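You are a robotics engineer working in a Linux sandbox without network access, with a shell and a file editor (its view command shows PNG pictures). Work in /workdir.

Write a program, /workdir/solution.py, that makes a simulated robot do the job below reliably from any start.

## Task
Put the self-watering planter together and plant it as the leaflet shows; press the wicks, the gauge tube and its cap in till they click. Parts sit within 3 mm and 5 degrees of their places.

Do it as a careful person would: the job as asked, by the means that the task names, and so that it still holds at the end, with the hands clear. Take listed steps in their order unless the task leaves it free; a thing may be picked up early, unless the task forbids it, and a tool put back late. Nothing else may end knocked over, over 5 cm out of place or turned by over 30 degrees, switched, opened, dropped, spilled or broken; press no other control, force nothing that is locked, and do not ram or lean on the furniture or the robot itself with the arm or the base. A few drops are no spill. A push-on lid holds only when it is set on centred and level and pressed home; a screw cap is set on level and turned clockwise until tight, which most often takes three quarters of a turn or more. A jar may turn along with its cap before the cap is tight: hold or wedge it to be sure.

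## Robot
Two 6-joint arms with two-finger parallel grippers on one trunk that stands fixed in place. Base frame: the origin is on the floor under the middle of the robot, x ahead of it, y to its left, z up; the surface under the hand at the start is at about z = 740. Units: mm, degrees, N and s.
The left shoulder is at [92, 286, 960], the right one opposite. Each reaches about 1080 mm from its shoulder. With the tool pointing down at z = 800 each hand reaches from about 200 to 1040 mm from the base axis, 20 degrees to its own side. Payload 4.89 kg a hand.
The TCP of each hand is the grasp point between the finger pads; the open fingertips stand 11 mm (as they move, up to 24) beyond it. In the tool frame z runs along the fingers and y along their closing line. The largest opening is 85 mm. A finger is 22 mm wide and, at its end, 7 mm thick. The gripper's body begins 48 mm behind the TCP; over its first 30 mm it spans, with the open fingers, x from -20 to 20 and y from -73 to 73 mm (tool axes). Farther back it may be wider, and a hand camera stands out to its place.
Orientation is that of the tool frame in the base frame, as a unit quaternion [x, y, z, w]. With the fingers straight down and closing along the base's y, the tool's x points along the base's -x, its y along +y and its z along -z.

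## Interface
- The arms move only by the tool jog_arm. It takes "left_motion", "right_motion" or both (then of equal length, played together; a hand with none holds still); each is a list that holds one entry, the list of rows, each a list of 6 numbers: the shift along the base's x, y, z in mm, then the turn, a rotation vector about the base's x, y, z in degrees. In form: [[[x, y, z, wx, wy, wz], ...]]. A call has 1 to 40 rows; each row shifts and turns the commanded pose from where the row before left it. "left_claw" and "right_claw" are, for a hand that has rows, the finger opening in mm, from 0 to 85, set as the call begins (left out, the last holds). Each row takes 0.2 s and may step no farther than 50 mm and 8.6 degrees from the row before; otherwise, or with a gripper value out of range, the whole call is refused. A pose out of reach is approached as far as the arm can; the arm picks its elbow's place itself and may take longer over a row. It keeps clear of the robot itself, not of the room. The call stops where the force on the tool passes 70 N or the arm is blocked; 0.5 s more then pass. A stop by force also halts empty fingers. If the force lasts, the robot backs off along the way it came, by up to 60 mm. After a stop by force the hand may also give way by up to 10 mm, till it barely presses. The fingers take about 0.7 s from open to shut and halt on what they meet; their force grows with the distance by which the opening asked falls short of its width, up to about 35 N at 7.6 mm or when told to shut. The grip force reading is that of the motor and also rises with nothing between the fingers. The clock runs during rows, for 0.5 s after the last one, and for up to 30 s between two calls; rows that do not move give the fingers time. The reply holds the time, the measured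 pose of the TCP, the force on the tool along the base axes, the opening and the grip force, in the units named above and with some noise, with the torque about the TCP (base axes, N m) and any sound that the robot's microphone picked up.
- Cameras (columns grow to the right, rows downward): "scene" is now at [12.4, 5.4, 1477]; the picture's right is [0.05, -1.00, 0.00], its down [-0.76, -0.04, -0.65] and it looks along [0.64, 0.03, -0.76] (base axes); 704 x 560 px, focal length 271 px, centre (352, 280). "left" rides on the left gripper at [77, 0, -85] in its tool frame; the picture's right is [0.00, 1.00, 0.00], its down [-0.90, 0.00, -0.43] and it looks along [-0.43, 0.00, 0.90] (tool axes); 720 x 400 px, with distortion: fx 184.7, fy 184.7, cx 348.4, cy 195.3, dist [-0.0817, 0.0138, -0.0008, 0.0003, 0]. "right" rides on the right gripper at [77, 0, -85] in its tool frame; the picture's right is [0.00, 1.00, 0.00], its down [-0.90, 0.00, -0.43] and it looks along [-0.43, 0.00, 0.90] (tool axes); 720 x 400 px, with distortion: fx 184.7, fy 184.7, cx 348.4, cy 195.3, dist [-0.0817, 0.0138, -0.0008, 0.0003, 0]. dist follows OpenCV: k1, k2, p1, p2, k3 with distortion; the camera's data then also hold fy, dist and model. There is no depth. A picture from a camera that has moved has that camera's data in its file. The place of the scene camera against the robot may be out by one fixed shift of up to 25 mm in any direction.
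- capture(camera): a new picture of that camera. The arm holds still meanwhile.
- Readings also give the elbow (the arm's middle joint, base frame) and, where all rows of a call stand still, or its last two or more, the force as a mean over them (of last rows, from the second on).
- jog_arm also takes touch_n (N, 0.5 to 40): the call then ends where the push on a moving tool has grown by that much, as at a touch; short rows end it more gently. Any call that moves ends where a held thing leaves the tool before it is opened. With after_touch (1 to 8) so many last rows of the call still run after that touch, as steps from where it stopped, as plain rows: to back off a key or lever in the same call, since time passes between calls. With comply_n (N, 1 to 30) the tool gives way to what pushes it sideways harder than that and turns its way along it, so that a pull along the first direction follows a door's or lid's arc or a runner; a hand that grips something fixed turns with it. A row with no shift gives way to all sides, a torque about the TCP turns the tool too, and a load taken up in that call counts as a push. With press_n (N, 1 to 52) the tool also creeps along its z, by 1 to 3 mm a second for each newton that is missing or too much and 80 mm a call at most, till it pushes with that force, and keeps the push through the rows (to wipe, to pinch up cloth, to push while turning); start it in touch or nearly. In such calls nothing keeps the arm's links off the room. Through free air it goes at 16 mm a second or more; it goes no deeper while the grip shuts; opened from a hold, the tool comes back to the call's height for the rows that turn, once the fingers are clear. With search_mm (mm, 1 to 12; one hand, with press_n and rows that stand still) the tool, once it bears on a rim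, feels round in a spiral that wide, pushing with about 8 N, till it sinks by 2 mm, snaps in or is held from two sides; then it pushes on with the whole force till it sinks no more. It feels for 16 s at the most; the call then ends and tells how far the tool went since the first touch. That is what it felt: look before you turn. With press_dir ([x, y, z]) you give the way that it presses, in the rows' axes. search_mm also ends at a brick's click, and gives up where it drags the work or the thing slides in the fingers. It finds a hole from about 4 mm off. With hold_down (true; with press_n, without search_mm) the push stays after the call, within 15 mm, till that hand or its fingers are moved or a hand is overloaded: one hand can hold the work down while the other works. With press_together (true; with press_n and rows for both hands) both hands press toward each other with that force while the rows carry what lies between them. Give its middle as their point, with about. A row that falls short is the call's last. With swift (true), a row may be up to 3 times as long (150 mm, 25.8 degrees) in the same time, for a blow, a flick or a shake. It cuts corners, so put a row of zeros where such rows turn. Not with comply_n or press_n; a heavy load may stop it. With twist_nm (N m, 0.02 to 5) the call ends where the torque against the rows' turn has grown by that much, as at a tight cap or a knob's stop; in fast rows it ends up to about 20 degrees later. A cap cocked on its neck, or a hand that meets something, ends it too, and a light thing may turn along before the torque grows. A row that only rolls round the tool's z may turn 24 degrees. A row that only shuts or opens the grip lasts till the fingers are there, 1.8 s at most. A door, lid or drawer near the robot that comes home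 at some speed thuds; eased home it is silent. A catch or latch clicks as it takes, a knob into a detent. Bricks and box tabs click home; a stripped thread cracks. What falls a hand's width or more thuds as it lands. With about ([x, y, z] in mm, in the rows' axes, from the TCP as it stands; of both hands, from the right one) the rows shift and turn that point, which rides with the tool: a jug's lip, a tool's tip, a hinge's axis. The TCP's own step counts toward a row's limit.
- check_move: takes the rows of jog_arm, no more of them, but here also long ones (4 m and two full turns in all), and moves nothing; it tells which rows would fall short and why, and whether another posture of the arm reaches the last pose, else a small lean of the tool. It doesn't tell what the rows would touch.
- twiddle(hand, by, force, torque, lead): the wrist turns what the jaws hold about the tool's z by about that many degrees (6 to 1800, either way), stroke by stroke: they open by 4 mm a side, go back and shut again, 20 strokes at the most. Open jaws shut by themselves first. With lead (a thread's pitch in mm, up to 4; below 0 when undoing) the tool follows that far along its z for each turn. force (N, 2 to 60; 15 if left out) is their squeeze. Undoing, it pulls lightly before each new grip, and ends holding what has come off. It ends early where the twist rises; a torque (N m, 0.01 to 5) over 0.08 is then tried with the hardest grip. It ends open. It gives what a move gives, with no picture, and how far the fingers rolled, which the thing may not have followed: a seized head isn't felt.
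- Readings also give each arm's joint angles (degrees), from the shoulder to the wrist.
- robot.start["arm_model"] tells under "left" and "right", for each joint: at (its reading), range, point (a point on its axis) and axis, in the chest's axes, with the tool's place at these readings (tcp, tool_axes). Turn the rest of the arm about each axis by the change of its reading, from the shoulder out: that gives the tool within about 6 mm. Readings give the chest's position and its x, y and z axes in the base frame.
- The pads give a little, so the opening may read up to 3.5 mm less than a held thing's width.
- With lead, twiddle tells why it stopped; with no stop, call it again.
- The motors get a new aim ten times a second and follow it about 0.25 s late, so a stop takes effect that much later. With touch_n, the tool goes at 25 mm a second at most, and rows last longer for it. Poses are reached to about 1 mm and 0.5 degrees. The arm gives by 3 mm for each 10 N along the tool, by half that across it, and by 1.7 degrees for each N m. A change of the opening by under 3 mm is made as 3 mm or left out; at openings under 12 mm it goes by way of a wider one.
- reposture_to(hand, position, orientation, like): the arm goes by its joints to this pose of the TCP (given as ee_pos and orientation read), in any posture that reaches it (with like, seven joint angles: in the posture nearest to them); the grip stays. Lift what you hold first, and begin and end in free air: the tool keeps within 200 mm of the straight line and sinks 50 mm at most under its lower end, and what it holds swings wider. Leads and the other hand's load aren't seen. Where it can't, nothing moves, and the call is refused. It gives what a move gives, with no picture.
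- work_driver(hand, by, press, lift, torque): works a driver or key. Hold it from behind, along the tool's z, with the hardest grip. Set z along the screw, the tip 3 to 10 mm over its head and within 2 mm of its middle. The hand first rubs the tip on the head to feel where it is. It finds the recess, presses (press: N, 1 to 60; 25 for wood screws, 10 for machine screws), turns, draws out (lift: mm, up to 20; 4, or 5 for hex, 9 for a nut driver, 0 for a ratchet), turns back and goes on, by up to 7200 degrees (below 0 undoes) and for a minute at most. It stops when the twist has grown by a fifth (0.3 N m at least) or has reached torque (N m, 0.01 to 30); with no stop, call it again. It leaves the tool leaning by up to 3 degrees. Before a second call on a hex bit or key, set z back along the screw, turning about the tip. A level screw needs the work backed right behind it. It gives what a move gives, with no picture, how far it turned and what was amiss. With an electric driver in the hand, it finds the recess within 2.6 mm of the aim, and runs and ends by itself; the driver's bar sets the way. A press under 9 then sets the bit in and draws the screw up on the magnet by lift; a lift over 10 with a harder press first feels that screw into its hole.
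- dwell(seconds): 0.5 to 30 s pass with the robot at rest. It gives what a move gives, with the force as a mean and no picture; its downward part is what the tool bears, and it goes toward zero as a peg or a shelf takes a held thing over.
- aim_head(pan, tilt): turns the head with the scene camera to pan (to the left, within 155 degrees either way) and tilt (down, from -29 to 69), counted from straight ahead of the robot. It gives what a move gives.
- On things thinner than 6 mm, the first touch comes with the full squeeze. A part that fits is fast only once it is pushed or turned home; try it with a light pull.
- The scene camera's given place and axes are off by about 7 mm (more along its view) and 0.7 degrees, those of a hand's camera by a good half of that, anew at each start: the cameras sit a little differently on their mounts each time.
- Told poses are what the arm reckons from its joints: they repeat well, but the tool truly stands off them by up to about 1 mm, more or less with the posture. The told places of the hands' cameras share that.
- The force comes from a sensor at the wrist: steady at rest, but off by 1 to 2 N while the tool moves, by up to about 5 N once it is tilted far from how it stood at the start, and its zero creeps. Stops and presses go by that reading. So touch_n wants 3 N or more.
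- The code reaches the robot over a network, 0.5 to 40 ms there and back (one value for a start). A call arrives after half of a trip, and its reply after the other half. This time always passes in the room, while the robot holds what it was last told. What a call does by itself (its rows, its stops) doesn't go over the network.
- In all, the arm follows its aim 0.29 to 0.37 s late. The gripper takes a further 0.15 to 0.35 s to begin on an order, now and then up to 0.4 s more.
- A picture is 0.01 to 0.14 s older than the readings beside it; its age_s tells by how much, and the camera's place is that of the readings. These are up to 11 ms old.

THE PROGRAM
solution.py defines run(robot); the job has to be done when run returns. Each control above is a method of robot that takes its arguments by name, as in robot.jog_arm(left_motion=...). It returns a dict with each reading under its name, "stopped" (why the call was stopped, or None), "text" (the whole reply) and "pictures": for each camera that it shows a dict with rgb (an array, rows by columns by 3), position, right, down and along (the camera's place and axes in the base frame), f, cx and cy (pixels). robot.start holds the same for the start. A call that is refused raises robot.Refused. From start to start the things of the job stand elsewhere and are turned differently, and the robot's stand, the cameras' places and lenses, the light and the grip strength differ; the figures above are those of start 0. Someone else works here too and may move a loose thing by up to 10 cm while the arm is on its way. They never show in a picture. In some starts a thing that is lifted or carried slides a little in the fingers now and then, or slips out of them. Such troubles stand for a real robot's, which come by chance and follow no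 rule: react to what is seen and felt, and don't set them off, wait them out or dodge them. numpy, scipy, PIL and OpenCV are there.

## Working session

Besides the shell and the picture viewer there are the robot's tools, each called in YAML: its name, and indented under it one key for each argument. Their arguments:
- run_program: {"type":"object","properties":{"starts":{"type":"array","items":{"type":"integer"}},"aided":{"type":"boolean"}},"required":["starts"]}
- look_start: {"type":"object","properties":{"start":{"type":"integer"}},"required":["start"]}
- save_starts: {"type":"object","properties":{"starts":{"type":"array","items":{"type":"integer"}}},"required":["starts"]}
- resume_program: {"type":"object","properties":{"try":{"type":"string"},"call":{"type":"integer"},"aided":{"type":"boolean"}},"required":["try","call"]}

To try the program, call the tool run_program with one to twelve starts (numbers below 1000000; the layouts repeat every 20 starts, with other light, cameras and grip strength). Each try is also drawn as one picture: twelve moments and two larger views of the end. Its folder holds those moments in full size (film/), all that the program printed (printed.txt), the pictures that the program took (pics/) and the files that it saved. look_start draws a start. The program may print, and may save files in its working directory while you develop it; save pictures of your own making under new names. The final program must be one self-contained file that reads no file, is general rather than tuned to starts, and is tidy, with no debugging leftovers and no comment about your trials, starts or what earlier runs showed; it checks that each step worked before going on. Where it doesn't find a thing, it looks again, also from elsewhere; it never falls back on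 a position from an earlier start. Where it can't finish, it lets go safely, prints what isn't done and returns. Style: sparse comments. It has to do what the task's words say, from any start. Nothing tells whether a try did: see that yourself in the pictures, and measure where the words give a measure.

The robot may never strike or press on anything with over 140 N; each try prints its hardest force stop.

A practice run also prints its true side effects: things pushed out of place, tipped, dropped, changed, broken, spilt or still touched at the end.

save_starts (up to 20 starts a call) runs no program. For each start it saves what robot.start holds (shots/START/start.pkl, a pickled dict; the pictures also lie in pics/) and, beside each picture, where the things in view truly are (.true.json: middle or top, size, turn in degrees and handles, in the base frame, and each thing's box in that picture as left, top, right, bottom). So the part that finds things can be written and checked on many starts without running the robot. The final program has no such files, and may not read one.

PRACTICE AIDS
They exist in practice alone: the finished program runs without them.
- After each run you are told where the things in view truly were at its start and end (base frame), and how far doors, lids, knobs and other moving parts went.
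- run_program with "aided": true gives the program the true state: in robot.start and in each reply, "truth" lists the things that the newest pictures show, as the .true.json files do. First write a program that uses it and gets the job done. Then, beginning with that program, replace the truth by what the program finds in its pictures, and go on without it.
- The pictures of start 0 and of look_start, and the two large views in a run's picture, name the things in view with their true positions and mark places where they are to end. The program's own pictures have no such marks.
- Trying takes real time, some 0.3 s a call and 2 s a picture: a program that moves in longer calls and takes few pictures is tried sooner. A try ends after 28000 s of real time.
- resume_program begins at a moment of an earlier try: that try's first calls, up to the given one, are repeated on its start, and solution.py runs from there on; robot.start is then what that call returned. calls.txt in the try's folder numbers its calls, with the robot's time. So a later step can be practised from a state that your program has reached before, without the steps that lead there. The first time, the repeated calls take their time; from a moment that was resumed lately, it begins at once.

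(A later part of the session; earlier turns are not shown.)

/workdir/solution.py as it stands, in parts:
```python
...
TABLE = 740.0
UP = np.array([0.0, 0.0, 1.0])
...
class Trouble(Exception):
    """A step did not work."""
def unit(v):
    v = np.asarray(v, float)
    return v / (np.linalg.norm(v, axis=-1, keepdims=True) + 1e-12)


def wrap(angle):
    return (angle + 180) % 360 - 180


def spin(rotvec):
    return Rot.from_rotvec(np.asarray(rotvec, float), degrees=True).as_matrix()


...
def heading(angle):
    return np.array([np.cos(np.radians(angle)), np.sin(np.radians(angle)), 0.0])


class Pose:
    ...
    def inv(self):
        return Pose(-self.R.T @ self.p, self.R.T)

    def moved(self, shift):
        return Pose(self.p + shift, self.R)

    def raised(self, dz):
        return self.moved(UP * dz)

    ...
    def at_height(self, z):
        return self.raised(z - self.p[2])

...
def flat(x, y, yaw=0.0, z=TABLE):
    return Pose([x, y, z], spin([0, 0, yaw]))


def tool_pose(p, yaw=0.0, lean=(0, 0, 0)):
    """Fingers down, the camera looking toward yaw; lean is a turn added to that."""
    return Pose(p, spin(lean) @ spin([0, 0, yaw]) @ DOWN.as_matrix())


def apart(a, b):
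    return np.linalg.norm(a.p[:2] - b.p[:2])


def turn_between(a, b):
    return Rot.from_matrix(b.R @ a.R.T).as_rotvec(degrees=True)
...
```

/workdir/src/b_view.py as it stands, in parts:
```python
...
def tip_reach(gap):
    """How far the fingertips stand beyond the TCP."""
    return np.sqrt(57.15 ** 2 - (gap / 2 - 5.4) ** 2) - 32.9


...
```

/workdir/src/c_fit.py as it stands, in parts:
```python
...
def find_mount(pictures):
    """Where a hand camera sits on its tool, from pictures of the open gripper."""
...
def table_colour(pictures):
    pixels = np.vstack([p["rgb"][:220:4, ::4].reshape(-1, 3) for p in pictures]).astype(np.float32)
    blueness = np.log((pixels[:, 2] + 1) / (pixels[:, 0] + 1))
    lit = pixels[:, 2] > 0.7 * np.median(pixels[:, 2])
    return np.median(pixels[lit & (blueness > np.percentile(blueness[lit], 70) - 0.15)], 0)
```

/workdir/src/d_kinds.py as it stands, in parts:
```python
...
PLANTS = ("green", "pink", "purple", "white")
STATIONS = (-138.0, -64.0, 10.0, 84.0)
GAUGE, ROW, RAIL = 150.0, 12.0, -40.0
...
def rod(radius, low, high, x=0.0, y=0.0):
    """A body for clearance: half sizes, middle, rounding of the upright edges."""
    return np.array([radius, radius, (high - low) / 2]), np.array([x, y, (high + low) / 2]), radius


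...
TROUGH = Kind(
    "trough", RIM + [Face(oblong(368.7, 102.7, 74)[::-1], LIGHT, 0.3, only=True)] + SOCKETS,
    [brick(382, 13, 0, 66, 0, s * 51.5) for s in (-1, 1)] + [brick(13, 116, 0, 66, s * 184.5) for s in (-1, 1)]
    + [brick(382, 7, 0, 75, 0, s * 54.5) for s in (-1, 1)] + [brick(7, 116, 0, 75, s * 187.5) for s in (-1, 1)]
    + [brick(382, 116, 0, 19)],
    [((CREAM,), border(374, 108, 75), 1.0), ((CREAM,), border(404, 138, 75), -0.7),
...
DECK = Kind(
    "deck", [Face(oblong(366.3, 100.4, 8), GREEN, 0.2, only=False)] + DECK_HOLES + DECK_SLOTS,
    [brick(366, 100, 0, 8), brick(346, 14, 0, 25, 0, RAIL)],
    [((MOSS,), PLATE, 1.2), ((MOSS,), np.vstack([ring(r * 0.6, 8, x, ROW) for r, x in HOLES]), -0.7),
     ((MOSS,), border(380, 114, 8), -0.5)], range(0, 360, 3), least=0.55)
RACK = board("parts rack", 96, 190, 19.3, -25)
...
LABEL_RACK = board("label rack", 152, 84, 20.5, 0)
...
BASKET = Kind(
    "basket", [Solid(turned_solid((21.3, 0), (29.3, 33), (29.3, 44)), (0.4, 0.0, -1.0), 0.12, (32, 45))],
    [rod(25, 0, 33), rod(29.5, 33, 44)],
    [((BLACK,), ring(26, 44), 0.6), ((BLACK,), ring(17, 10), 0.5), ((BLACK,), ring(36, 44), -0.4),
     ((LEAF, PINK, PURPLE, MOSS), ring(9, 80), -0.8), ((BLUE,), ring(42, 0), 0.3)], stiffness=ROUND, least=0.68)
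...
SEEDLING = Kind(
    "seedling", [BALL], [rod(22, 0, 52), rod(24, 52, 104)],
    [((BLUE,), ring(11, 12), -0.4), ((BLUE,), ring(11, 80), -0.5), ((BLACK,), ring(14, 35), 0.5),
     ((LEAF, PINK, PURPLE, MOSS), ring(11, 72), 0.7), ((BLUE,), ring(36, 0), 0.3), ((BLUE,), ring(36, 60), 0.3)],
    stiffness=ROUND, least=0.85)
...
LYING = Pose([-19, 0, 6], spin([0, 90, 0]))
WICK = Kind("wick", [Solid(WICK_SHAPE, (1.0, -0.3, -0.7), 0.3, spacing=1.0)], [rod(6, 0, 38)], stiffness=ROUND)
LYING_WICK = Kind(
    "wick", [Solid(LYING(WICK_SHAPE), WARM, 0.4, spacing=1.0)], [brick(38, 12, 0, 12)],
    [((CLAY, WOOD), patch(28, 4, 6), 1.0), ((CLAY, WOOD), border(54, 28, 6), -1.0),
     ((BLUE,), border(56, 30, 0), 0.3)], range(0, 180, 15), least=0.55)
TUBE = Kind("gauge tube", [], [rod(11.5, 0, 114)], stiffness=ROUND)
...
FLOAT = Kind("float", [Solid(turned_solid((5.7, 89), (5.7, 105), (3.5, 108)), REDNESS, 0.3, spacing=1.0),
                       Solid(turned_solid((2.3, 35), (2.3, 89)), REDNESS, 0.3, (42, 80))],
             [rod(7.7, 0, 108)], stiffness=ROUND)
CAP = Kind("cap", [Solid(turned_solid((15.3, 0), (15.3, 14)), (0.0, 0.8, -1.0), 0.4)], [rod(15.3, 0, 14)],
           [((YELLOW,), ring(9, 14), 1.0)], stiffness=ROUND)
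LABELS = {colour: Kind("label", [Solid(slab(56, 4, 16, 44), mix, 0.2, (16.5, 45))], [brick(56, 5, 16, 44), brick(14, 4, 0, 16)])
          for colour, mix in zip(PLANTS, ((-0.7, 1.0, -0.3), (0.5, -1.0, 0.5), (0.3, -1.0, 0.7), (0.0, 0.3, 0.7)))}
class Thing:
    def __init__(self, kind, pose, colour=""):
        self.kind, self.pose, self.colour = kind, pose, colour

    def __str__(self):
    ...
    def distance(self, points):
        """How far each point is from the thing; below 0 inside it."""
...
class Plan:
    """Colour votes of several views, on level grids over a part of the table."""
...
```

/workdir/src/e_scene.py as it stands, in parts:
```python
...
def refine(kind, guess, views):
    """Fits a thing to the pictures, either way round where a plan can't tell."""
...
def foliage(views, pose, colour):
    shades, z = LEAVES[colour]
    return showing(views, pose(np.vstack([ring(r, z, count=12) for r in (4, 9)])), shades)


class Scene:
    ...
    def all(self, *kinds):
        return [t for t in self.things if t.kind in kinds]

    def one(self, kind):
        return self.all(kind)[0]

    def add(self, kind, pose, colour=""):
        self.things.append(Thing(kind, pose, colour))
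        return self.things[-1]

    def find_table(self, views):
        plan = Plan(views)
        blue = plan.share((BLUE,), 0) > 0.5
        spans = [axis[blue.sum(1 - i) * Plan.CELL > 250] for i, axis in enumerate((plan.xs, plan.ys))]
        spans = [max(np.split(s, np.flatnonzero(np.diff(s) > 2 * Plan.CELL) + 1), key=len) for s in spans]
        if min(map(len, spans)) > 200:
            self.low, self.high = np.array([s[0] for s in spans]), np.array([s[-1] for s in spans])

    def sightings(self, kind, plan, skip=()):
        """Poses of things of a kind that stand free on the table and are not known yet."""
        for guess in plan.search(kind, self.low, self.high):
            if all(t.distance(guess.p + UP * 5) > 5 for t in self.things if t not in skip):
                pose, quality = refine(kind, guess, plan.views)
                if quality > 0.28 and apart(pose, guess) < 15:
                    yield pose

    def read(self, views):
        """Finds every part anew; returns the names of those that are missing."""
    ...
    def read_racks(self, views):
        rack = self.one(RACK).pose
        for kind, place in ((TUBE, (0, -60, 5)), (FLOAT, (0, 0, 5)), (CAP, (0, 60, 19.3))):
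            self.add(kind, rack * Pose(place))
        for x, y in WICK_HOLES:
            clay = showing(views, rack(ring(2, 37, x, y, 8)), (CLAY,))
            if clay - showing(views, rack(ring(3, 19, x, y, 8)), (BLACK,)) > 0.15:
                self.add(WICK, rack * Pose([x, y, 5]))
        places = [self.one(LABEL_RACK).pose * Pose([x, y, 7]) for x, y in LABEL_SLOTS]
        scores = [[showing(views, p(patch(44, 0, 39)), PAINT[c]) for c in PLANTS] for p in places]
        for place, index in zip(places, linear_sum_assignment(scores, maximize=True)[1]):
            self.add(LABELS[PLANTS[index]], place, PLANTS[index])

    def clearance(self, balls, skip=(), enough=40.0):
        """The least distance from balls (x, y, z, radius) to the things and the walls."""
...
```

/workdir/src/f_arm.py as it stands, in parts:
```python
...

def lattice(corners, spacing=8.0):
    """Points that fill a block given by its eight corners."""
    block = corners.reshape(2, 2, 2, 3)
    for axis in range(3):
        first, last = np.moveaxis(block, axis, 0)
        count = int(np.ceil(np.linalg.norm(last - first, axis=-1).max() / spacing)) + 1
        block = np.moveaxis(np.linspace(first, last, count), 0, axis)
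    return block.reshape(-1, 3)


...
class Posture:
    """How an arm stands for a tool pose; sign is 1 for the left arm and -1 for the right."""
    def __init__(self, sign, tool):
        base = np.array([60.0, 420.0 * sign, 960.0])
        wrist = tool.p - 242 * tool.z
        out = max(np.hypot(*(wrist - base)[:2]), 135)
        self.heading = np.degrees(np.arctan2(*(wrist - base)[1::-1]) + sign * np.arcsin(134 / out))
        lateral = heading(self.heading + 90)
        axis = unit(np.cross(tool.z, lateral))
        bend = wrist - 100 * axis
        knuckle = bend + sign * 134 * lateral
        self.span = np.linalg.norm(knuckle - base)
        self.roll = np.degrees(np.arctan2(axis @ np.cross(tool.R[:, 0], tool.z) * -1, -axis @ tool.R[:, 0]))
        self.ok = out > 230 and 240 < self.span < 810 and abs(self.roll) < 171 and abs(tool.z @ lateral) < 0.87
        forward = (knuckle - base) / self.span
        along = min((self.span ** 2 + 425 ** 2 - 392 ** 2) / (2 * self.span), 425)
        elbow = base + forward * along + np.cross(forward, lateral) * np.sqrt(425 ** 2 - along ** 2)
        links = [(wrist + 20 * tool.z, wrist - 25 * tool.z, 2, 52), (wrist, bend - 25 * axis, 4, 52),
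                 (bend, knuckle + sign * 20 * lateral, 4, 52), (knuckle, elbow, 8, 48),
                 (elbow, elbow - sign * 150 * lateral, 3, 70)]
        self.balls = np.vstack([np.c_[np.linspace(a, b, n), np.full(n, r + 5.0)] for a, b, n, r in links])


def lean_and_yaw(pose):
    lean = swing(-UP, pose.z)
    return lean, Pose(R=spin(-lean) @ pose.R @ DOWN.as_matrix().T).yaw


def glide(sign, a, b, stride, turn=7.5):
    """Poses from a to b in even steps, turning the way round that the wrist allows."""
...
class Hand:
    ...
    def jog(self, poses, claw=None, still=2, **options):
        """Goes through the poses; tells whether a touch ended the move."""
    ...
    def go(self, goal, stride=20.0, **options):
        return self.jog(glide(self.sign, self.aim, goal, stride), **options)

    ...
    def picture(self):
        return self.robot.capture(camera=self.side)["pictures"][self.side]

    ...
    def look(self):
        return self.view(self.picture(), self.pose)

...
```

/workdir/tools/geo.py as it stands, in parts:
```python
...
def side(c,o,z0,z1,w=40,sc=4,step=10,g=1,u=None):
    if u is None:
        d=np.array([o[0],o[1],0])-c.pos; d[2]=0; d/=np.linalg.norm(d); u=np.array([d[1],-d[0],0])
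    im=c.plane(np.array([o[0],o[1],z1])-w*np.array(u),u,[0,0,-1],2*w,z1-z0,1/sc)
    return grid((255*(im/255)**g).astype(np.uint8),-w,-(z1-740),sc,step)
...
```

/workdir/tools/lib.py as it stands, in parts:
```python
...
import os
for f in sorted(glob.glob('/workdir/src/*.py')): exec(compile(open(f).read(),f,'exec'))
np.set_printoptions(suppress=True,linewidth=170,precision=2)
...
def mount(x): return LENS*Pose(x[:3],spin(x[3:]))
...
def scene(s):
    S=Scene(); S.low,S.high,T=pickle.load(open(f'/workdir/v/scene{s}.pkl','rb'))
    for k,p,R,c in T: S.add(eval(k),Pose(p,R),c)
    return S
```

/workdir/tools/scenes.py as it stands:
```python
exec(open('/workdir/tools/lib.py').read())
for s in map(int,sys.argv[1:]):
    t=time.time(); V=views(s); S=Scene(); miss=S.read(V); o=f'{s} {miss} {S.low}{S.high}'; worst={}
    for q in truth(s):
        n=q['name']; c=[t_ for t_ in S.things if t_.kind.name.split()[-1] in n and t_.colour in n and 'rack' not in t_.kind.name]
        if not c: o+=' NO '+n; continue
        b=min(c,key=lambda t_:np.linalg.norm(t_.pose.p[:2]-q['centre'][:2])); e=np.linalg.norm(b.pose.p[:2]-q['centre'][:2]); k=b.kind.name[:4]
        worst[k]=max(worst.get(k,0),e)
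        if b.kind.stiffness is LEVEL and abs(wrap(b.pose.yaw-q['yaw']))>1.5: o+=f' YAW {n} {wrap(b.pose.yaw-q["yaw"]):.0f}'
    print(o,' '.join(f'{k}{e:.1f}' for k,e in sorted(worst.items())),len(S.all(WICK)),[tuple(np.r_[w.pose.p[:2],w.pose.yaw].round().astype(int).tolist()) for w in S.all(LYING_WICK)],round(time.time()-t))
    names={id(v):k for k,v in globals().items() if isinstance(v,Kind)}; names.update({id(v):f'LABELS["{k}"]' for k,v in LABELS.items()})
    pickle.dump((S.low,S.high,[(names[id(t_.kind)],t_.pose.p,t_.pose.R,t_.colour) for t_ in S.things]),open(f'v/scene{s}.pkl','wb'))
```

```bash
cd /workdir; python - <<'E'
s=open('/workdir/src/e_scene.py').read()
a=s.index('        spans = [axis[blue'); b=s.index('    def sightings')
s=s[:a]+'''        for i, axis in enumerate((plan.xs, plan.ys)):
            across = blue.sum(1 - i) * Plan.CELL
            runs = np.split(np.arange(len(axis)), np.flatnonzero(across < 30))
            wide = [axis[k] for k in max(runs, key=len) if across[k] > 250]
            if len(wide) > 100:
                self.low[i], self.high[i] = wide[0], wide[-1]

'''+s[b:]
s=s.replace('''    def add(self, kind, pose, colour=""):
        self.things.append(Thing(kind, pose, colour))
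        return self.things[-1]
''','''    def add(self, kind, pose, colour="", on=None):
        self.things.append(Thing(kind, pose, colour, on))

    def shift(self, thing, pose):
        """Gives a thing a new pose; what rests on it goes along."""
        for other in self.things:
            if other.on is thing:
                self.shift(other, pose * thing.pose.inv() * other.pose)
        thing.pose = pose
''')
s=s.replace('''        rack = self.one(RACK).pose
''','''        rack, stand = self.one(RACK), self.one(LABEL_RACK)
''').replace('self.add(kind, rack * Pose(place))','self.add(kind, rack.pose * Pose(place), on=rack)').replace('rack(ring','rack.pose(ring').replace('self.add(WICK, rack * Pose([x, y, 5]))','self.add(WICK, rack.pose * Pose([x, y, 5]), on=rack)')
s=s.replace('[self.one(LABEL_RACK).pose * Pose','[stand.pose * Pose').replace('place, PLANTS[index])','place, PLANTS[index], stand)')
open('/workdir/src/e_scene.py','w').write(s)
s=open('/workdir/src/d_kinds.py').read()
s=s.replace('''    def __init__(self, kind, pose, colour=""):
        self.kind, self.pose, self.colour = kind, pose, colour
''','''    def __init__(self, kind, pose, colour="", on=None):
        self.kind, self.pose, self.colour, self.on = kind, pose, colour, on
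''')
open('/workdir/src/d_kinds.py','w').write(s)
s=open('/workdir/src/f_arm.py').read()
s=s.replace("axis @ np.cross(tool.R[:, 0], tool.z) * -1, -axis @ tool.R[:, 0]","axis @ tool.R[:, 1], -axis @ tool.R[:, 0]")
s=s.replace("def lattice(corners, spacing=8.0)","def lattice(corners, spacing=9.0)")
open('/workdir/src/f_arm.py','w').write(s)
E
cat > src/g_plan.py <<'E'


# ---------------------------------------------------------------- grasps and ways

AROUND = range(0, 360, 15)
LEANING = (0, 12, -12, 22, -22, 32, -32, 42, -42)


class Grip:
    """A way to hold a thing: the pads reach down to low and cross its axis bite above their tips."""

    def __init__(self, width, low, bite, spare, claw=0.0, at=(0, 0), yaws=(0, 180), tilts=LEANING):
        self.width, self.low, self.bite, self.spare = width, low, bite, spare
        self.claw, self.at, self.yaws, self.tilts = claw, at, yaws, tilts

    def tool(self, yaw=0, tilt=0):
        """The tool's pose in the thing's frame."""
        aim = flat(0, 0, yaw, 0) * tool_pose([0, 0, 0], 0, [0, -tilt, 0])
        slant = np.radians(abs(tilt))
        crossing = np.r_[self.at, self.low + self.bite * np.cos(slant) + 11 * np.sin(slant)]
        return aim.moved(crossing - aim.z * (tip_reach(self.width) - self.bite))


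def spins(kind, pose):
    """The poses that are as good as the given one."""
    return [Pose(pose.p, spin([0, 0, yaw])) for yaw in AROUND] if kind.stiffness is ROUND else [pose]


class Planner:
    def __init__(self, scene, hands):
        self.scene, self.hands = scene, hands

    def other(self, hand):
        return self.hands[hand is self.hands[0]]

    def room(self, hand, pose, gap=None, skip=(), cargo=None, enough=14.0, partner=None):
        """The least clearance of an arm at a pose, or -99 if it can't get there."""
        if not Posture(hand.sign, pose).ok:
            return -99.0
        balls = hand.balls(pose, gap, cargo)
        other = self.other(hand)
        mine, theirs = balls[balls[:, 3] > 0], other.balls(partner or other.home, 85)
        mine, theirs = (np.vstack([b[b[:, 3] > 0], np.r_[p([0, 0, -35]), 70]])
                        for b, p in ((mine, pose), (theirs, partner or other.home)))
        between = np.linalg.norm(mine[:, None, :3] - theirs[:, :3], axis=2) - mine[:, 3:] - theirs[:, 3]
        return min(self.scene.clearance(balls, skip, enough), between.min() - 10)

    def rate(self, hand, pose, gaps, skip, rise):
        if not Posture(hand.sign, pose.raised(rise)).ok:
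            return -99.0
        room = min(self.room(hand, pose, gap, skip) for gap in gaps)
        return room - 8 * max(3 - room, 0) - abs(Posture(hand.sign, pose).roll) / 90

    def placing(self, hand, thing, grip, hold, goal):
        """The best of the goal's equal poses for a thing held so, with its rating."""
        gaps = [grip.width + min(grip.spare, 7)]
        rated = [(self.rate(hand, g * hold.inv(), gaps, [thing], 90), g) for g in spins(thing.kind, goal)]
        return max(rated, key=lambda r: r[0])

    def grasp(self, thing, grip, goal=None, hands=None):
        """The best rating, hand, pose of the thing, and tool pose in its frame."""
        options = []
        gaps = (grip.width, grip.width + grip.spare)
        poses = spins(thing.kind, thing.pose)
        for tilt in grip.tilts:
            cost = abs(tilt) / 4
            if options and max(o[0] for o in options) > 14 - cost:
                break
            for hand in hands or self.hands:
                for yaw in grip.yaws if len(poses) == 1 else (0,):
                    tool = grip.tool(yaw, tilt)
                    score, pose = max(((self.rate(hand, p * tool, gaps, [thing], 90), p) for p in poses),
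                                      key=lambda r: r[0])
                    if goal and score > -20:
                        later = self.placing(hand, thing, grip, tool.inv(), goal)[0]
                        score = min(score, later) + 0.1 * (max(score, later) - 14)
                    askew = abs(wrap(2 * (yaw - grip.yaws[0]))) / 12 if len(poses) == 1 else 0
                    options.append((score - cost - askew + hand.sign * pose.p[1] / 400, hand, pose, tool))
        return max(options, key=lambda o: o[0])

    def way(self, hand, goal, stride):
        """Poses that lead to the goal through free air."""
        start, load = hand.aim, hand.load
        cargo = hand.hold(load.kind.cloud) if load else None

        def room(pose):
            return self.room(hand, pose, None, [load], cargo, 25.0, self.other(hand).aim)

        def drawn_in(pose, by):
            inward = unit((np.array([60, 420 * hand.sign, 0]) - pose.p) * [1, 1, 0])
            return pose.moved(inward * by * (pose.p[0] > 600))

        first, last = room(start), room(goal)
        best = (-np.inf, None)
        top = max(start.p[2], goal.p[2])
        ways = [[]] + [[drawn_in(p, back).at_height(top + up) for p in (start, goal)]
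                       for up, back in ((0, 0), (40, 0), (80, 0), (30, 60), (70, 80), (120, 60), (60, 170), (130, 170))]
        upright = tool_pose([560, 150 * hand.sign, 1040])
        ways += [[w[0], upright, w[1]] for w in ways[1:]]
        for stops in ways:
            stops = [start] + stops + [goal]
            path = [p for a, b in zip(stops, stops[1:]) for p in glide(hand.sign, a, b, 16)]
            slack = np.inf
            for pose in path:
                wanted = min(25, *(r - 2 + np.linalg.norm(pose.p - end.p) / 8 for r, end in ((first, start), (last, goal))))
                slack = min(slack, room(pose) - wanted)
                if slack <= best[0]:
                    break
            if slack > best[0]:
                best = (slack, stops)
            if slack >= 0:
                break
        if best[0] < -15 or last < -50:
            raise Trouble(f"no free way for the {hand.side} hand")
        stops = best[1]
        return [p for a, b in zip(stops, stops[1:]) for p in glide(hand.sign, a, b, stride)]
E
cat > src/h_worker.py <<'E'


# ---------------------------------------------------------------- looking, taking, setting down

SURVEY = [(470, 330, 1000, 0, 0), (670, 330, 1000, 0, 0), (860, 380, 1000, 0, 0), (770, 70, 1000, 0, 0),
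          (620, 100, 980, -90, 0), (560, 60, 960, 0, -25), (560, 90, 980, 90, 0), (470, 60, 980, 0, 0)]
GRIPS = {
    WICK: Grip(12, 17.5, 12, 14), TUBE: Grip(22.6, 90, 14, 16), FLOAT: Grip(11.4, 98, 6, 16),
    CAP: Grip(30.6, 3, 6, 14), BASKET: Grip(58.6, 35, 5, 14), SEEDLING: Grip(43, 41, 6, 20, claw=39),
    DECK: Grip(14, 10.5, 8, 12, at=(5, RAIL), tilts=(0, 12, -12)),
    LYING_WICK: Grip(12, 1.5, 5, 12, at=(-17, 0), tilts=(0,)),
    **{kind: Grip(4, 31, 7, 14) for kind in LABELS.values()}}


class Worker:
    def __init__(self, robot):
        self.hands = [Hand(robot, "left"), Hand(robot, "right")]
        self.scene = Scene()
        self.planner = Planner(self.scene, self.hands)

    def survey(self):
        views = []
        for attempt in range(3):
            for hand in self.hands:
                other = self.planner.other(hand)
                other.go(other.home, 45, still=0)
                shots = []
                for x, y, z, yaw, lean in SURVEY:
                    place = [x - 35 * attempt, hand.sign * (y + 25 * attempt), z]
                    hand.go(tool_pose(place, hand.sign * yaw, [0, lean, 0]), 45, claw=85, still=3)
                    shots.append((hand.picture(), hand.pose))
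                pictures = [picture for picture, _ in shots]
                hand.mount, hand.white = find_mount(pictures)[0], table_colour(pictures)
                views += [hand.view(*shot) for shot in shots]
            missing = self.scene.read(views)
            if not missing:
                return
        raise Trouble("not found: " + ", ".join(missing))

    def travel(self, hand, goal, claw=None):
        other = self.planner.other(hand)
        if other.load is None and np.linalg.norm(other.aim.p - other.home.p) > 5:
            other.jog(self.planner.way(other, other.home, 45), still=0)
        if claw is not None:
            hand.claw = claw
        hand.jog(self.planner.way(hand, goal, 30 if hand.load else 45), claw, still=3)

    def views_of(self, place, hand=None):
        """Pictures of the table round a place, from three sides."""
        hand = hand or self.hands[int(place[1] < 0)]
        outward = unit((place - [60, 420 * hand.sign, 0]) * [1, 1, 0])
        yaw = np.degrees(np.arctan2(outward[1], outward[0]))
        views = []
        for ahead, aside in ((-30, 0), (40, 80), (40, -80)):
            for back in range(0, 300, 30):
                spot = place + outward * (ahead - back) + np.cross(UP, outward) * aside
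                pose = tool_pose([spot[0], spot[1], TABLE + 200], yaw)
                if self.planner.room(hand, pose, 85, enough=25) > 20:
                    self.travel(hand, pose, None if hand.load else 85)
                    views.append(hand.look())
                    break
        return views

    def find_again(self, thing):
        """Looks for a thing that is not where it was."""
        hand = self.hands[int(thing.pose.p[1] < 0)]
        centre, views = thing.pose.p * [1, 1, 0], []
        for offset in ((0, 0, 0), (-110, 0, 0), (60, 130, 0), (60, -130, 0)):
            views += self.views_of(centre + offset, hand)
            reach = thing.kind.radius + 210
            plan = Plan(views, centre[:2] - reach, centre[:2] + reach)
            skip = [t for t in self.scene.things if thing in (t, t.on)]
            for pose in self.scene.sightings(thing.kind, plan, skip) if views else ():
                if thing.kind is not SEEDLING or foliage(views, pose, thing.colour) > 0.1:
                    note("found again", thing, pose.p, thing.pose.p)  #DBG
                    return self.scene.shift(thing, pose)
        raise Trouble(f"the {thing} is not to be found")

    def recheck(self, thing, view):
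        """Corrects a thing's pose from a new picture; False if it isn't there."""
        pose, quality = fit(thing.kind.edges, thing.pose, [view], thing.kind.stiffness)
        note("  see", thing, "q", quality, "by", pose.p - thing.pose.p, wrap(pose.yaw - thing.pose.yaw))  #DBG
        if quality < 0.22 or apart(pose, thing.pose) > 9:
            return False
        self.scene.shift(thing, pose)
        return True

    def sight(self, thing, view):
        """Measures a thing that is to be taken; False if it had to be searched for."""
        if thing.on and not self.recheck(thing.on, view):
            self.find_again(thing.on)
            return False
        if thing.kind is LYING_WICK:
            pose, quality = refine(LYING_WICK, thing.pose, [view])
            if quality > 0.4 and abs(wrap(pose.yaw - thing.pose.yaw)) > 90:
                thing.pose = pose
                return False
        if thing.on is None and not self.recheck(thing, view):
            self.find_again(thing)
            return False
        return True

    def take(self, thing, goal=None, grip=None, hands=None):
        """Picks a thing up and returns the hand that holds it."""
        grip = grip or GRIPS[thing.kind]
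        for _ in range(6):
            score, hand, thing.pose, tool = self.planner.grasp(thing, grip, goal, hands)
            note("take", thing, thing.pose.p, hand.side, "score", score, "yaw", lean_and_yaw(thing.pose * tool))  #DBG
            if score < -30:
                raise Trouble(f"no way to take the {thing}")
            rise = thing.kind.height - grip.low + 14
            self.travel(hand, (thing.pose * tool).raised(max(rise + 10, 85)), grip.width + grip.spare)
            if not self.sight(thing, hand.look()):
                continue
            hand.go((thing.pose * tool).raised(rise), 12, still=3)
            if not self.sight(thing, hand.look()):
                continue
            if not hand.go(thing.pose * tool, 4, touch_n=7):
                hand.grip(grip.claw)
                note("  gap", hand.gap, "force", hand.force, "off", (thing.pose * tool).inv()(hand.pose.p))  #DBG
                if abs(hand.gap - grip.width + 1) < 4:
                    hand.load, hand.hold, thing.on = thing, hand.pose.inv() * thing.pose, None
                    hand.go(hand.aim.raised(20), 5, still=0)
                    hand.go(hand.aim.raised(65), 15)
                    return hand
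                hand.grip(grip.width + grip.spare)
            hand.go(hand.aim.raised(85), 10)
        raise Trouble(f"could not take the {thing}")

    def inspect(self, hand, view):
        """Measures how the held thing sits in the fingers."""
        thing = hand.load
        rolls = 1e8 if thing.kind.stiffness is ROUND else 30
        pose, quality = fit(thing.kind.edges, hand.pose * hand.hold, [view], (1, 3, 1, 30, 0.3, rolls), (8, 5, 3, 2, 2))
        change = hand.hold.inv() * hand.pose.inv() * pose  #DBG
        note("  held", thing, "q", quality, change.p, turn_between(Pose(), change), "gap", hand.gap)  #DBG
        if quality > 0.3:
            hand.hold = hand.pose.inv() * pose

    def bring(self, hand, base, seat, rises):
        """Carries the held thing over its seat on the base, measuring both on the way down."""
        thing = hand.load
        for _ in range(4):
            score, goal = self.planner.placing(hand, thing, GRIPS[thing.kind], hand.hold, base.pose * seat)
            note("bring", thing, "score", score, lean_and_yaw(goal * hand.hold.inv()))  #DBG
            seat = base.pose.inv() * goal
            self.travel(hand, (goal * hand.hold.inv()).raised(rises[0]))
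            for rise in rises[1:]:
                view = hand.look()
                self.inspect(hand, view)
                if not self.recheck(base, view):
                    self.find_again(base)
                    break
                hand.go((base.pose * seat * hand.hold.inv()).raised(rise), 8, still=3)
            else:
                return base.pose * seat
        raise Trouble(f"could not bring the {thing} to the {base}")

    def lower(self, hand, goal, start, allowed, touch=4.0, spread=1.0):
        """Lowers the held thing from start above its goal, feeling round while it catches too high."""
        offsets = [np.zeros(3)] + [heading(a) * r * spread for r, n in ((1, 6), (2, 9)) for a in np.arange(n) * 360 / n]
        for offset in offsets:
            target = (goal * hand.hold.inv()).moved(offset)
            hand.go(target.raised(start), 3, still=2)
            note("  over", (hand.pose * hand.hold).p - goal.p, turn_between(goal, hand.pose * hand.hold), hand.force)  #DBG
            touched = hand.go(target.raised(-1.5), 1.0, touch_n=touch)
            height = (hand.pose * hand.hold).p[2] - goal.p[2]
            note("  lower", touched, (hand.pose * hand.hold).p - goal.p, hand.force)  #DBG
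            if height < allowed:
                return
            hand.go(hand.aim.raised(start - height + 2), 2, still=0)
        raise Trouble(f"the {hand.load} does not go in")

    def press(self, hand, floor):
        """Pushes straight down till it clicks, the tool going no lower than floor."""
        clicked = "click" in hand.text
        while not clicked and hand.force[2] < 52 and hand.pose.p[2] > floor:
            hand.go(hand.aim.raised(-2), 1.0)
            note("  press", hand.pose.p[2] - floor, hand.force)  #DBG
            clicked = "click" in hand.text
        hand.go(hand.pose, 2.0)
        note("  eased", hand.pose.p[2] - floor, hand.force)  #DBG
        return clicked

    def release(self, hand, on, rise=70):
        thing = hand.load
        thing.pose, thing.on = hand.pose * hand.hold, on
        hand.load = None
        hand.grip(GRIPS[thing.kind].width + 7)
        hand.go(hand.aim.raised(15), 4, still=0)
        hand.go(hand.aim.raised(rise - 15), 15, still=3)
E
cat > src/i_job.py <<'E'


# ---------------------------------------------------------------- the job

class Job(Worker):
    def hand_over(self, giver):
        """Passes a wick that is held crosswise to the other hand, which takes it end on."""
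        wick, taker = giver.load, self.planner.other(giver)
        wick.kind, giver.hold = WICK, giver.hold * LYING
        down, along = unit([0, -giver.sign, -1]), unit([0, -giver.sign, 1])
        meeting = Pose([540, 0, 990], np.c_[down, np.cross(along, down), along])
        self.travel(giver, meeting * giver.hold.inv())
        self.inspect(giver, giver.look())
        wick.pose = giver.pose * giver.hold
        tool = GRIPS[WICK].tool(180)
        taker.go((wick.pose * Pose([0, 0, 150]) * tool), 40, claw=30, still=0)
        for back in (60, 28):
            taker.go(wick.pose * Pose([0, 0, back]) * tool, 15, still=3)
            pose, quality = fit(WICK.edges, wick.pose, [taker.look()], (0.5, 0.5, 0.5, 1e8, 1e8, 1e8))
            note("  meet", quality, wick.pose.inv()(pose.p))  #DBG
            wick.pose = pose if quality > 0.3 else wick.pose
        if taker.go(wick.pose * tool, 3, touch_n=6):
            raise Trouble("the hands met")
        taker.grip(0)
        note("  gap", taker.gap, taker.force)  #DBG
        taker.load, taker.hold, giver.load = wick, taker.pose.inv() * wick.pose * flat(0, 0, 180, 0), None
        giver.grip(30)
        giver.go(giver.aim.moved(-giver.aim.z * 30), 6, still=0)
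        giver.go(giver.aim.moved(-giver.aim.z * 120), 30, still=0)
        giver.go(giver.home, 45, still=0)
        return taker

    def fit_wick(self, station):
        trough = self.scene.one(TROUGH)
        seat = Pose([station, ROW, 6])
        wick = next(w for w in self.scene.all(WICK) + self.scene.all(LYING_WICK) if w.on is not trough)
        hand = self.take(wick, trough.pose * seat) if wick.kind is WICK else self.hand_over(self.take(wick))
        goal = self.bring(hand, trough, seat, (100, 45, 20))
        self.lower(hand, goal, 17, 11)
        self.press(hand, (goal * hand.hold.inv()).p[2] - 3)
        self.release(hand, trough)
        hand.look()

    def fit_deck(self):
        trough, deck = self.scene.one(TROUGH), self.scene.one(DECK)
        seat = Pose([0, 0, 66])
        hand = self.take(deck, trough.pose * seat)
        goal = self.bring(hand, trough, seat, (60, 25, 14))
        self.lower(hand, goal, 13, 3)
        self.release(hand, trough)
        hand.look()

    def steps(self):
        return [("survey", self.survey, ())] + [(f"wick {i + 1}", self.fit_wick, (x,)) for i, x in enumerate(STATIONS)] + [
            ("deck", self.fit_deck, ())]


def run(robot):
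    job = Job(robot)
    steps = job.steps()
    steps = resume(job, steps)  #DBG
    for index, (name, step, arguments) in enumerate(steps):
        try:
            checkpoint(job, name)  #DBG
            step(*arguments)
        except Trouble as trouble:
            print(f"Stopped: {trouble}. Not done:", ", ".join(s[0] for s in steps[index:]))
            break
    checkpoint(job, "end")  #DBG
E
cat > tools/dbg.py <<'E'
import pickle,base64
LOG=open('log.txt','w'); CALLS=[0]; VIEWS=[]
def fmt(x):
    if isinstance(x,(float,np.floating)): return f'{x:.2f}'
    if isinstance(x,np.ndarray): return '['+' '.join(f'{v:.1f}' for v in x)+']'
    if isinstance(x,tuple): return ' '.join(map(fmt,x))
    return str(x)
def note(*a): LOG.write(f'{CALLS[0]} '+' '.join(map(fmt,a))+'\n'); LOG.flush()
def trace_call(h,last,reply,o):
    t=reply['text']; extra=[l for l in t.split('\n') if any(w in l.lower() for w in ('sound','heard','click','thud','short','slip','left the'))]
    if reply['stopped'] or extra: note('   !',reply['stopped'],*extra)
    note('~',h.side[0],h.pose.p,'err',h.pose.p-last.p,turn_between(last,h.pose),'F',h.force,'gap',h.gap,'t',reply['time_s'])
def trace_view(h,p,pose):
    VIEWS.append(dict(n=p.get('n'),side=h.side,pose=(pose.p,pose.R),mount=(h.mount.p,h.mount.R),white=h.white,gap=h.gap,hold=h.load and (str(h.load),h.hold.p,h.hold.R),things=dump_things(JOB[0])))
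    note('~ view',p.get('n')); pickle.dump(VIEWS,open('views.pkl','wb'))
JOB=[None]
def kind_names():
    names={id(v):k for k,v in globals().items() if isinstance(v,Kind)}; names.update({id(v):f'LABELS["{k}"]' for k,v in LABELS.items()}); return names
def dump_things(job):
    T=job.scene.things; n=kind_names()
    return [(n[id(t.kind)],t.pose.p,t.pose.R,t.colour,T.index(t.on) if t.on else None) for t in T]
def checkpoint(job,name):
    note('==',name)
    pickle.dump(dict(name=name,call=CALLS[0],low=job.scene.low,high=job.scene.high,things=dump_things(job),hands=[(h.mount.p,h.mount.R,h.white,h.aim.p,h.aim.R,h.claw) for h in job.hands]),open(f'state_{name.replace(" ","_")}.pkl','wb'))
def resume(job,steps):
    JOB[0]=job; robot=job.hands[0].robot
    class Count:
        start=robot.start
        def __getattr__(s,n):
            def f(**k):
                r=getattr(robot,n)(**k); CALLS[0]+=1
                if n=='capture':
                    for p in r['pictures'].values(): p['n']=CALLS[0]
                return r
            return f
    for h in job.hands: h.robot=Count()
    names=[s[0] for s in steps]; first=0
    if STATE:
        st=pickle.loads(base64.b64decode(STATE)); first=names.index(st['name']); CALLS[0]=st['call']; S=job.scene; S.low,S.high=st['low'],st['high']
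        for k,p,R,c,o in st['things']: S.add(eval(k),Pose(p,R),c)
        for t,q in zip(S.things,st['things']): t.on=None if q[4] is None else S.things[q[4]]
        for h,(mp,mR,w,p,R,c) in zip(job.hands,st['hands']): h.mount,h.white,h.aim,h.claw=Pose(mp,mR),w,Pose(p,R),c
    return steps[first:names.index(UNTIL)+1 if UNTIL else None]
E
cat > tools/build.py <<'E'
"""build.py final | build.py [until=NAME] [from=RUN/NAME]"""
import sys,glob,base64,pickle,re
src=''.join(open(f).read() for f in sorted(glob.glob('/workdir/src/*.py')))
a=dict(x.split('=') for x in sys.argv[1:] if '=' in x)
if 'final' in sys.argv: src=''.join(l for l in src.splitlines(True) if '#DBG' not in l)
else:
    state=''
    if 'from' in a:
        r,n=a['from'].split('/'); b=open(glob.glob(f'/workdir/runs/{r}*/state_{n}.pkl')[0],'rb').read(); state=base64.b64encode(b).decode(); print('call',pickle.loads(b)['call'])
    src+=f'\nSTATE={state!r}\nUNTIL={a.get("until","").replace("_"," ")!r}\n'+open('/workdir/tools/dbg.py').read()
open('/workdir/solution.py','w').write(src); compile(src,'s','exec')
E
cat >> tools/lib.py <<'E'
def note(*a): pass
class FakeRobot:
    start=pickle.load(open('/workdir/shots/0/start.pkl','rb'))
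def job(s):
    J=Job(FakeRobot); S=scene(s); J.scene.things=S.things; J.scene.low,J.scene.high=S.low,S.high
    for h in J.hands: h.aim=h.pose=h.home
    return J
E
export OMP_NUM_THREADS=1 OPENBLAS_NUM_THREADS=1; python tools/scenes.py 6 12 > /tmp/o1 2>&1 & python tools/scenes.py 18 19 > /tmp/o2 2>&1; wait; cat /tmp/o1 /tmp/o2
cat > /tmp/a.py <<'E'
exec(open('/workdir/tools/lib.py').read())
print(Posture(1,tool_pose([600,300,900],40)).roll,Posture(1,tool_pose([600,300,900],40)).heading)
for s in map(int,sys.argv[1:]):
    J=job(s); S=J.scene; t=time.time(); tr=S.one(TROUGH); o=f'{s}'
    def do(th,seat,base=tr):
        global o
        sc,h,p,tool=J.planner.grasp(th,GRIPS[th.kind],seat and base.pose*seat); o+=f' {h.side[0]}{sc:.0f}'+(f'/{180-tool.tilt:.0f}' if tool.tilt<179 else '')
        if seat: th.pose=base.pose*seat
        else: S.things.remove(th)
    o+=' W'; do(S.all(WICK)[0],Pose([-138,12,6]))
    for w in S.all(LYING_WICK): do(w,None)
    o+=' D'; do(S.one(DECK),Pose([0,0,66])); o+=' T'; do(S.one(TUBE),Pose([150,12,6])); do(S.one(FLOAT),Pose([150,12,23])); do(S.one(CAP),Pose([150,12,108]))
    o+=' B'
    for b,x in zip(S.all(BASKET),STATIONS): do(b,Pose([x,12,41]))
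    o+=' S'
    for b in S.all(SEEDLING): do(b,Pose([STATIONS[PLANTS.index(b.colour)],12,48]))
    o+=' L'
    for c,x in zip(PLANTS,STATIONS): do(S.one(LABELS[c]),Pose([x,-40,76]))
    print(o,round(time.time()-t))
E
python /tmp/a.py $(seq 0 9) > /tmp/o1 2>&1 & python /tmp/a.py $(seq 10 19) > /tmp/o2 2>&1; wait; cat /tmp/o1 /tmp/o2; python tools/build.py until=wick_2
```

```text
6 [] [ 275. -577.][1073.  617.] bask0.9 deck0.7 floa0.6 labe0.9 seed1.8 trou0.7 wick0.1 1 [(475, 182, 34), (530, 155, -8), (515, 91, 70)] 16
12 [] [ 227. -577.][1022.  617.] bask0.7 deck0.6 floa0.2 labe0.2 seed2.1 trou0.7 wick0.2 1 [(852, 384, -102), (648, 258, -178), (651, 301, -177)] 16
18 [] [ 275. -631.][1073.  569.] bask0.8 deck1.3 floa0.2 labe1.0 seed3.1 trou0.2 wick0.2 1 [(576, 244, -161), (901, 329, 15), (776, 183, -36)] 16
19 [] [ 326. -529.][1124.  668.] bask0.6 deck0.5 floa1.0 labe0.6 seed1.7 trou0.3 wick0.9 1 [(533, 311, 36), (755, 414, -88), (639, 393, 100)] 16
-38.51008132764407 1.4899186723559312
0 W l-1/12 l14 l14 l6 D l-82 T l15 l-8/12 l3 B l4 l4 l5 l4 S r6 r6 r6 l5 L l-38/32 l-38/32 r-37/42 r-37/42 15
1 W l-1/12 l14 l13 l-98 D l-9 T l15 l-9/12 l3 B l4 l4 l4 l4 S r6 r6 r-0/22 r6 L r-36/42 r-36/42 r-36/42 r-37/42 12
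2 W l-0/12 l9 l12 l7 D l-51 T l15 l-8/12 l3 B l5 l5 l5 l5 S r5 r6 r6 r3/12 L r-37/42 r-37/32 r-37/32 r-37/32 14
3 W l-1/12 l10 r14 r-100 D r-9 T l15 l-9/12 l3 B l5 l5 l4 l4 S r6 r6 r6 r6 L r-36/32 r-36/42 r-28/32 r-36/42 15
4 W l-1/12 l15 l-37 l-70 D r-9 T l15 l-9/12 l3 B l5 l4 r4 l4 S r6 r6 r6 r6 L r-51/12 r-36/32 r-41/32 r-37/32 14
5 W l-1/12 l15 l14 r-100 D r-82 T l15 l-9/12 l3 B l5 l4 l5 l4 S r5 r6 r6 r6 L r-51/12 r-36/42 r-36/42 r-36/42 15
6 W l-1/12 l14 l14 r13 D l-9 T l15 l-9/12 l3 B l4 l4 l4 l4 S r6 r6 r6 r6 L r-36/42 r-36/42 r-33/42 r-36/42 15
7 W l-1/12 l14 l14 l15 D l-69/12 T l15 l-8/12 l3 B l5 l4 l2/12 l4 S r6 r5 r5 r6 L r-51/12 r-36/32 r-37/42 r-37/42 16
8 W l-1/12 l-98 l-98 l-98 D l-82 T l15 l-9/12 l3 B l5 l4 l5 l4 S r6 r3/12 r5 r6 L r-51/12 r-51/12 r-37/42 r-35/42 13
9 W l-1/12 l8 l-54 l-77 D l-64 T l15 l-9/12 l3 B l5 l5 l4 l5 S r6 r5 r6 r6 L r-36/32 r-36/42 r-36/42 r-36/42 16
-38.51008132764407 1.4899186723559312
10 W l-1/12 l14 l15 l15 D r-24/12 T l15 l-9/12 l3 B l5 l5 l4 l4 S r3/12 r5 r6 r5 L r-37/42 r-37/42 r-37/32 r-31/32 19
11 W l-1/12 r-171 l14 l14 D l-51 T l15 l-9/12 l3 B l5 l5 l4 l4 S r6 r6 r6 r5 L r-36/32 r-36/42 r-37/32 r-36/42 16
12 W l-0/12 l14 l12 l-37 D l-13/12 T l15 l-9/12 l3 B l4 l4 l4 l4 S r6 r6 r5 r6 L r-37/42 r-37/32 r-37/32 r-37/32 15
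13 W l-1/12 l9 l14 l-80 D l-82 T l15 l-9/12 l3 B l5 l4 r4 l4 S r5 r3/12 r5 r6 L r-51/12 r-36/42 r-36/42 r-36/42 15
14 W l-0/12 l-98 l13 l-10 D l-10 T l15 l-8/12 l3 B l5 l5 l4 l4 S r6 r-1/22 r5 r6 L r-37/42 r-37/32 r-37/32 r-37/32 13
15 W l-1/12 l12 l-98 r-100 D l-55 T l15 l-8/12 l3 B l5 l5 l4 l5 S r6 r3/12 r5 r5 L r-51/12 r-51/12 r-38/32 r-37/32 14
16 W l-1/12 l8 l14 l5 D l-9 T l15 l-9/12 l3 B l5 l4 l5 l4 S r6 r5 r5 r5 L r-51/12 r-36/32 r-36/42 r-36/42 16
17 W l-1/12 l15 l15 l-7 D l-82 T l15 l-9/12 l3 B l5 l5 l4 l5 S r3/12 r5 r6 r5 L r-36/32 r-36/42 r-37/42 r-37/42 18
18 W l0/12 l14 l13 r-99 D r-10 T l15 l-9/12 l3 B l4 l4 l4 l1/12 S r3/12 r6 r6 r6 L r-51/12 r-36/32 r-36/32 r-36/32 14
19 W l-1/12 l14 l-31 l14 D l-9 T l15 l-8/12 l3 B l2/12 l4 l4 l4 S r5 r0/22 r6 r6 L r-51/12 r-36/32 r-36/32 r-36/42 15
```

```bash
cd /workdir; python - <<'E'
def sub(f,*pairs):
    s=open('/workdir/src/'+f).read()
    for a,b in zip(pairs[::2],pairs[1::2]):
        assert a in s,a
        s=s.replace(a,b)
    open('/workdir/src/'+f,'w').write(s)
open('/workdir/tools/sub.py','w').write('''def sub(f,*pairs):
    s=open('/workdir/src/'+f).read()
    for a,b in zip(pairs[::2],pairs[1::2]):
        assert a in s,a
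        s=s.replace(a,b)
    open('/workdir/src/'+f,'w').write(s)
def swap(f,start,end,new):
    s=open('/workdir/src/'+f).read(); a=s.index(start); b=s.index(end,a+1) if end else len(s)
    open('/workdir/src/'+f,'w').write(s[:a]+new+s[b:])
''')
exec(open('/workdir/tools/sub.py').read())
sub('d_kinds.py','[rod(22, 0, 52), rod(24, 52, 104)]','[rod(22, 0, 52), rod(23, 52, 84), rod(14, 84, 100)]')
swap('g_plan.py','class Grip:','def spins','''class Grip:
    """A way to hold a thing: the pads reach down to low and cross its axis bite above their tips."""

    def __init__(self, width, low, bite, spare, claw=0.0, at=(0, 0), yaws=(0, 180), tilts=LEANING, cost=0.0):
        self.width, self.low, self.bite, self.spare = width, low, bite, spare
        self.claw, self.at, self.yaws, self.tilts, self.cost = claw, at, yaws, tilts, cost

    def tool(self, yaw=0, tilt=0):
        """The tool's pose in the thing's frame."""
        aim = flat(0, 0, yaw, 0) * tool_pose([0, 0, 0], 0, [0, -tilt, 0])
        slant = np.radians(abs(tilt))
        crossing = np.r_[self.at, self.low + self.bite * np.cos(slant) + 11 * np.sin(slant)]
        shift = aim.R[:, 0] * np.sign(tilt) * min(abs(tilt) / 6, 6)
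        return aim.moved(crossing - aim.z * (tip_reach(self.width) - self.bite) + shift * [1, 1, 0])


''')
swap('g_plan.py','    def rate(','    def way(','''    def rate(self, hand, pose, gaps, skip):
        """Higher where there is more room round the hand; far below 0 where it would touch."""
        if not Posture(hand.sign, pose.raised(90)).ok:
            return -99.0
        tight = min(self.room(hand, pose, gap, skip) for gap in gaps)
        room = self.room(hand, pose.raised(9), gaps[-1], skip) if 0 < tight < 14 else tight
        return room - 10 * max(1 - tight, 0) - abs(Posture(hand.sign, pose).roll) / 90

    def placing(self, hand, thing, grip, hold, goal):
        """The best of the goal's equal poses for a thing held so, with its rating."""
        gaps = [grip.width + 7]
        rated = [(self.rate(hand, g * hold.inv(), gaps, [thing]), g) for g in spins(thing.kind, goal)]
        return max(rated, key=lambda r: r[0])

    def grasp(self, thing, grips, goal=None, hands=None):
        """The best rating, hand, grip, pose of the thing, and tool pose in its frame."""
        best = (-np.inf,)
        poses = spins(thing.kind, thing.pose)
        ways = [(grip.cost + abs(tilt) / 4, grip, tilt) for grip in grips for tilt in grip.tilts]
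        for cost, grip, tilt in sorted(ways, key=lambda w: w[0]):
            gaps = (grip.width, grip.width + grip.spare)
            for hand in hands or self.hands:
                bonus = min(hand.sign * thing.pose.p[1] / 200, 0) - cost
                for yaw in grip.yaws if len(poses) == 1 else (0,):
                    if best[0] < 13 + bonus:
                        tool = grip.tool(yaw, tilt)
                        score, pose = max(((self.rate(hand, p * tool, gaps, [thing]), p) for p in poses),
                                          key=lambda r: r[0])
                        if goal and score + bonus > best[0]:
                            later = self.placing(hand, thing, grip, tool.inv(), goal)[0]
                            score = min(score, later) + 0.1 * (max(score, later) - 14)
                        best = max(best, (score + bonus, hand, grip, pose, tool), key=lambda o: o[0])
        return best

    def free_spot(self, hand, thing):
        """A pose on the table with much room round it, where the held thing can be laid down."""
        grid = box(np.arange(self.scene.low[0] + 90, 800, 15), np.arange(-250, 500, 15), [TABLE])
        room = np.min([t.distance(grid + UP * z) - z / 2 for t in self.scene.things if t is not thing
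                       for z in (5, 40, 70)], 0)
        worth = np.minimum(room, 70) - abs(grid[:, 1] - 200 * hand.sign) / 60 - abs(grid[:, 0] - 550) / 30
        for spot in grid[np.argsort(-worth)][:200:4]:
            poses = [flat(*spot[:2], yaw) for yaw in AROUND]
            score, pose = max(((self.rate(hand, p * hand.hold.inv(), [hand.gap + 12], [thing]), p) for p in poses),
                              key=lambda r: r[0])
            if score > 9:
                return pose
        raise Trouble("no free spot on the table")

''')
sub('h_worker.py','DECK: Grip(14, 10.5, 8, 12, at=(5, RAIL), tilts=(0, 12, -12)),','DECK: Grip(25.4, 1.2, 4, 14, at=(-27, ROW), yaws=(90, -90), tilts=(0,)),',
'''LABELS.values()}}
''','''LABELS.values()}}
# For a wick that lies far out or hemmed in: end to end, or from the side and askew if need be.
FETCHES = [Grip(38, 1.2, 2, 10, yaws=(90, -90))] + [
    Grip(width, 1.2, 2, 10, at=(x, 0), yaws=(askew, askew + 180), cost=abs(askew) / 7 + abs(x) / 8)
    for askew, width in ((0, 12), (15, 22), (-15, 22), (30, 30), (-30, 30), (45, 35), (-45, 35), (75, 40), (-75, 40))
    for x in ((0, 14, -14) if abs(askew) < 20 else (0,))]
''','def take(self, thing, goal=None, grip=None, hands=None):','def take(self, thing, goal=None, grips=None, hands=None):',
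'''        grip = grip or GRIPS[thing.kind]
''','','score, hand, thing.pose, tool = self.planner.grasp(thing, grip, goal, hands)','score, hand, grip, thing.pose, tool = self.planner.grasp(thing, grips or [GRIPS[thing.kind]], goal, hands)',
'if abs(hand.gap - grip.width + 1) < 4:','if (8 < hand.gap < 43) if grips else abs(hand.gap - grip.width + 1) < 4:')
E
cat > tools/plans.py <<'E'
exec(open('/workdir/tools/lib.py').read())
def why(J,h,pose,gap,th):
    B=h.balls(pose,gap); r=[]
    for t in J.scene.things:
        if t is not th: d=t.distance(B[:,:3])-B[:,3]; i=d.argmin(); r.append((d[i],str(t),pose.inv()(B[i,:3]).round()))
    r=min(r,key=lambda x:x[0]); return f'<{r[0]:.1f} {r[1]} {r[2]}>'
for s in map(int,sys.argv[1:]):
    J=job(s); S=J.scene; t=time.time(); tr=S.one(TROUGH); o=f'{s}'
    def do(th,seat,grips=None):
        global o
        sc,h,g,p,tool=J.planner.grasp(th,grips or [GRIPS[th.kind]],seat and tr.pose*seat)
        if sc<6 and th.kind is LYING_WICK and not grips: o+=' F'; return do(th,None,FETCHES)
        o+=f' {h.side[0]}{sc:.0f}'+(f'/{180-tool.tilt:.0f}' if tool.tilt<179 else '')+(f'@{g.yaws[0]}' if grips else '')
        if sc<0:
            o+=why(J,h,p*tool,g.width+g.spare,th)
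            if seat: o+=why(J,h,J.planner.placing(h,th,g,tool.inv(),tr.pose*seat)[1]*tool,g.width+7,th)
        if seat: th.pose=tr.pose*seat
        else: S.things.remove(th)
    o+=' W'; do(S.all(WICK)[0],Pose([-138,12,6]))
    for w in S.all(LYING_WICK): do(w,None)
    o+=' D'; do(S.one(DECK),Pose([0,0,66])); o+=' T'; do(S.one(TUBE),Pose([150,12,6])); do(S.one(FLOAT),Pose([150,12,24])); do(S.one(CAP),Pose([150,12,108]))
    o+=' B'
    for b,x in zip(S.all(BASKET),STATIONS): do(b,Pose([x,12,41]))
    o+=' S'
    for b in S.all(SEEDLING): do(b,Pose([STATIONS[PLANTS.index(b.colour)],12,46]))
    o+=' L'
    for c,x in zip(PLANTS,STATIONS): do(S.one(LABELS[c]),Pose([x,-40,78]))
    print(o,round(time.time()-t))
E
export OMP_NUM_THREADS=1 OPENBLAS_NUM_THREADS=1;python tools/plans.py 1 3 5 > /tmp/o1 2>&1 & python tools/plans.py 8 9 15 > /tmp/o2 2>&1; wait; cat /tmp/o1 /tmp/o2; python tools/build.py until=wick_2
```

```text
1 W l5/22 l13 l12 F l4/22@-15 D l13 T l14 l11 l8 B l12 l10 l10 l9 S r12 r12 r6/22 r12 L r10 r10 r10 r10 5
3 W l6/22 l13 l14 F l10/12@90 D l14 T l14 l11 l8 B l13 l9 l9 l9 S r12 r12 r12 r12 L r10 r10 r10 r10 5
5 W l6/22 l14 l13 F l3/12@-45 D l14 T l14 l11 l8 B l13 l9 l9 r9 S r12 r12 r12 r12 L r10 r10 r10 r10 6
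8 W l6/12 F l10/12@0 F l6/22@15 F l5/32@90 D l14 T l14 l11 l8 B l13 l9 l9 l9 S r12 r9/12 r12 r12 L r10 r10 r10 r10 5
9 W l6/22 l7 F l13@90 F l9@0 D l14 T l14 l11 l8 B l13 l9 l9 l9 S r12 r12 r12 r12 L r10 r10 r10 r10 5
15 W l6/12 l11 F l9/12@0 F l1@0 D l14 T l14 l11 l8 B l13 l10 l10 l10 S r12 r9/12 r12 r12 L r10 r10 r10 r10 6
```

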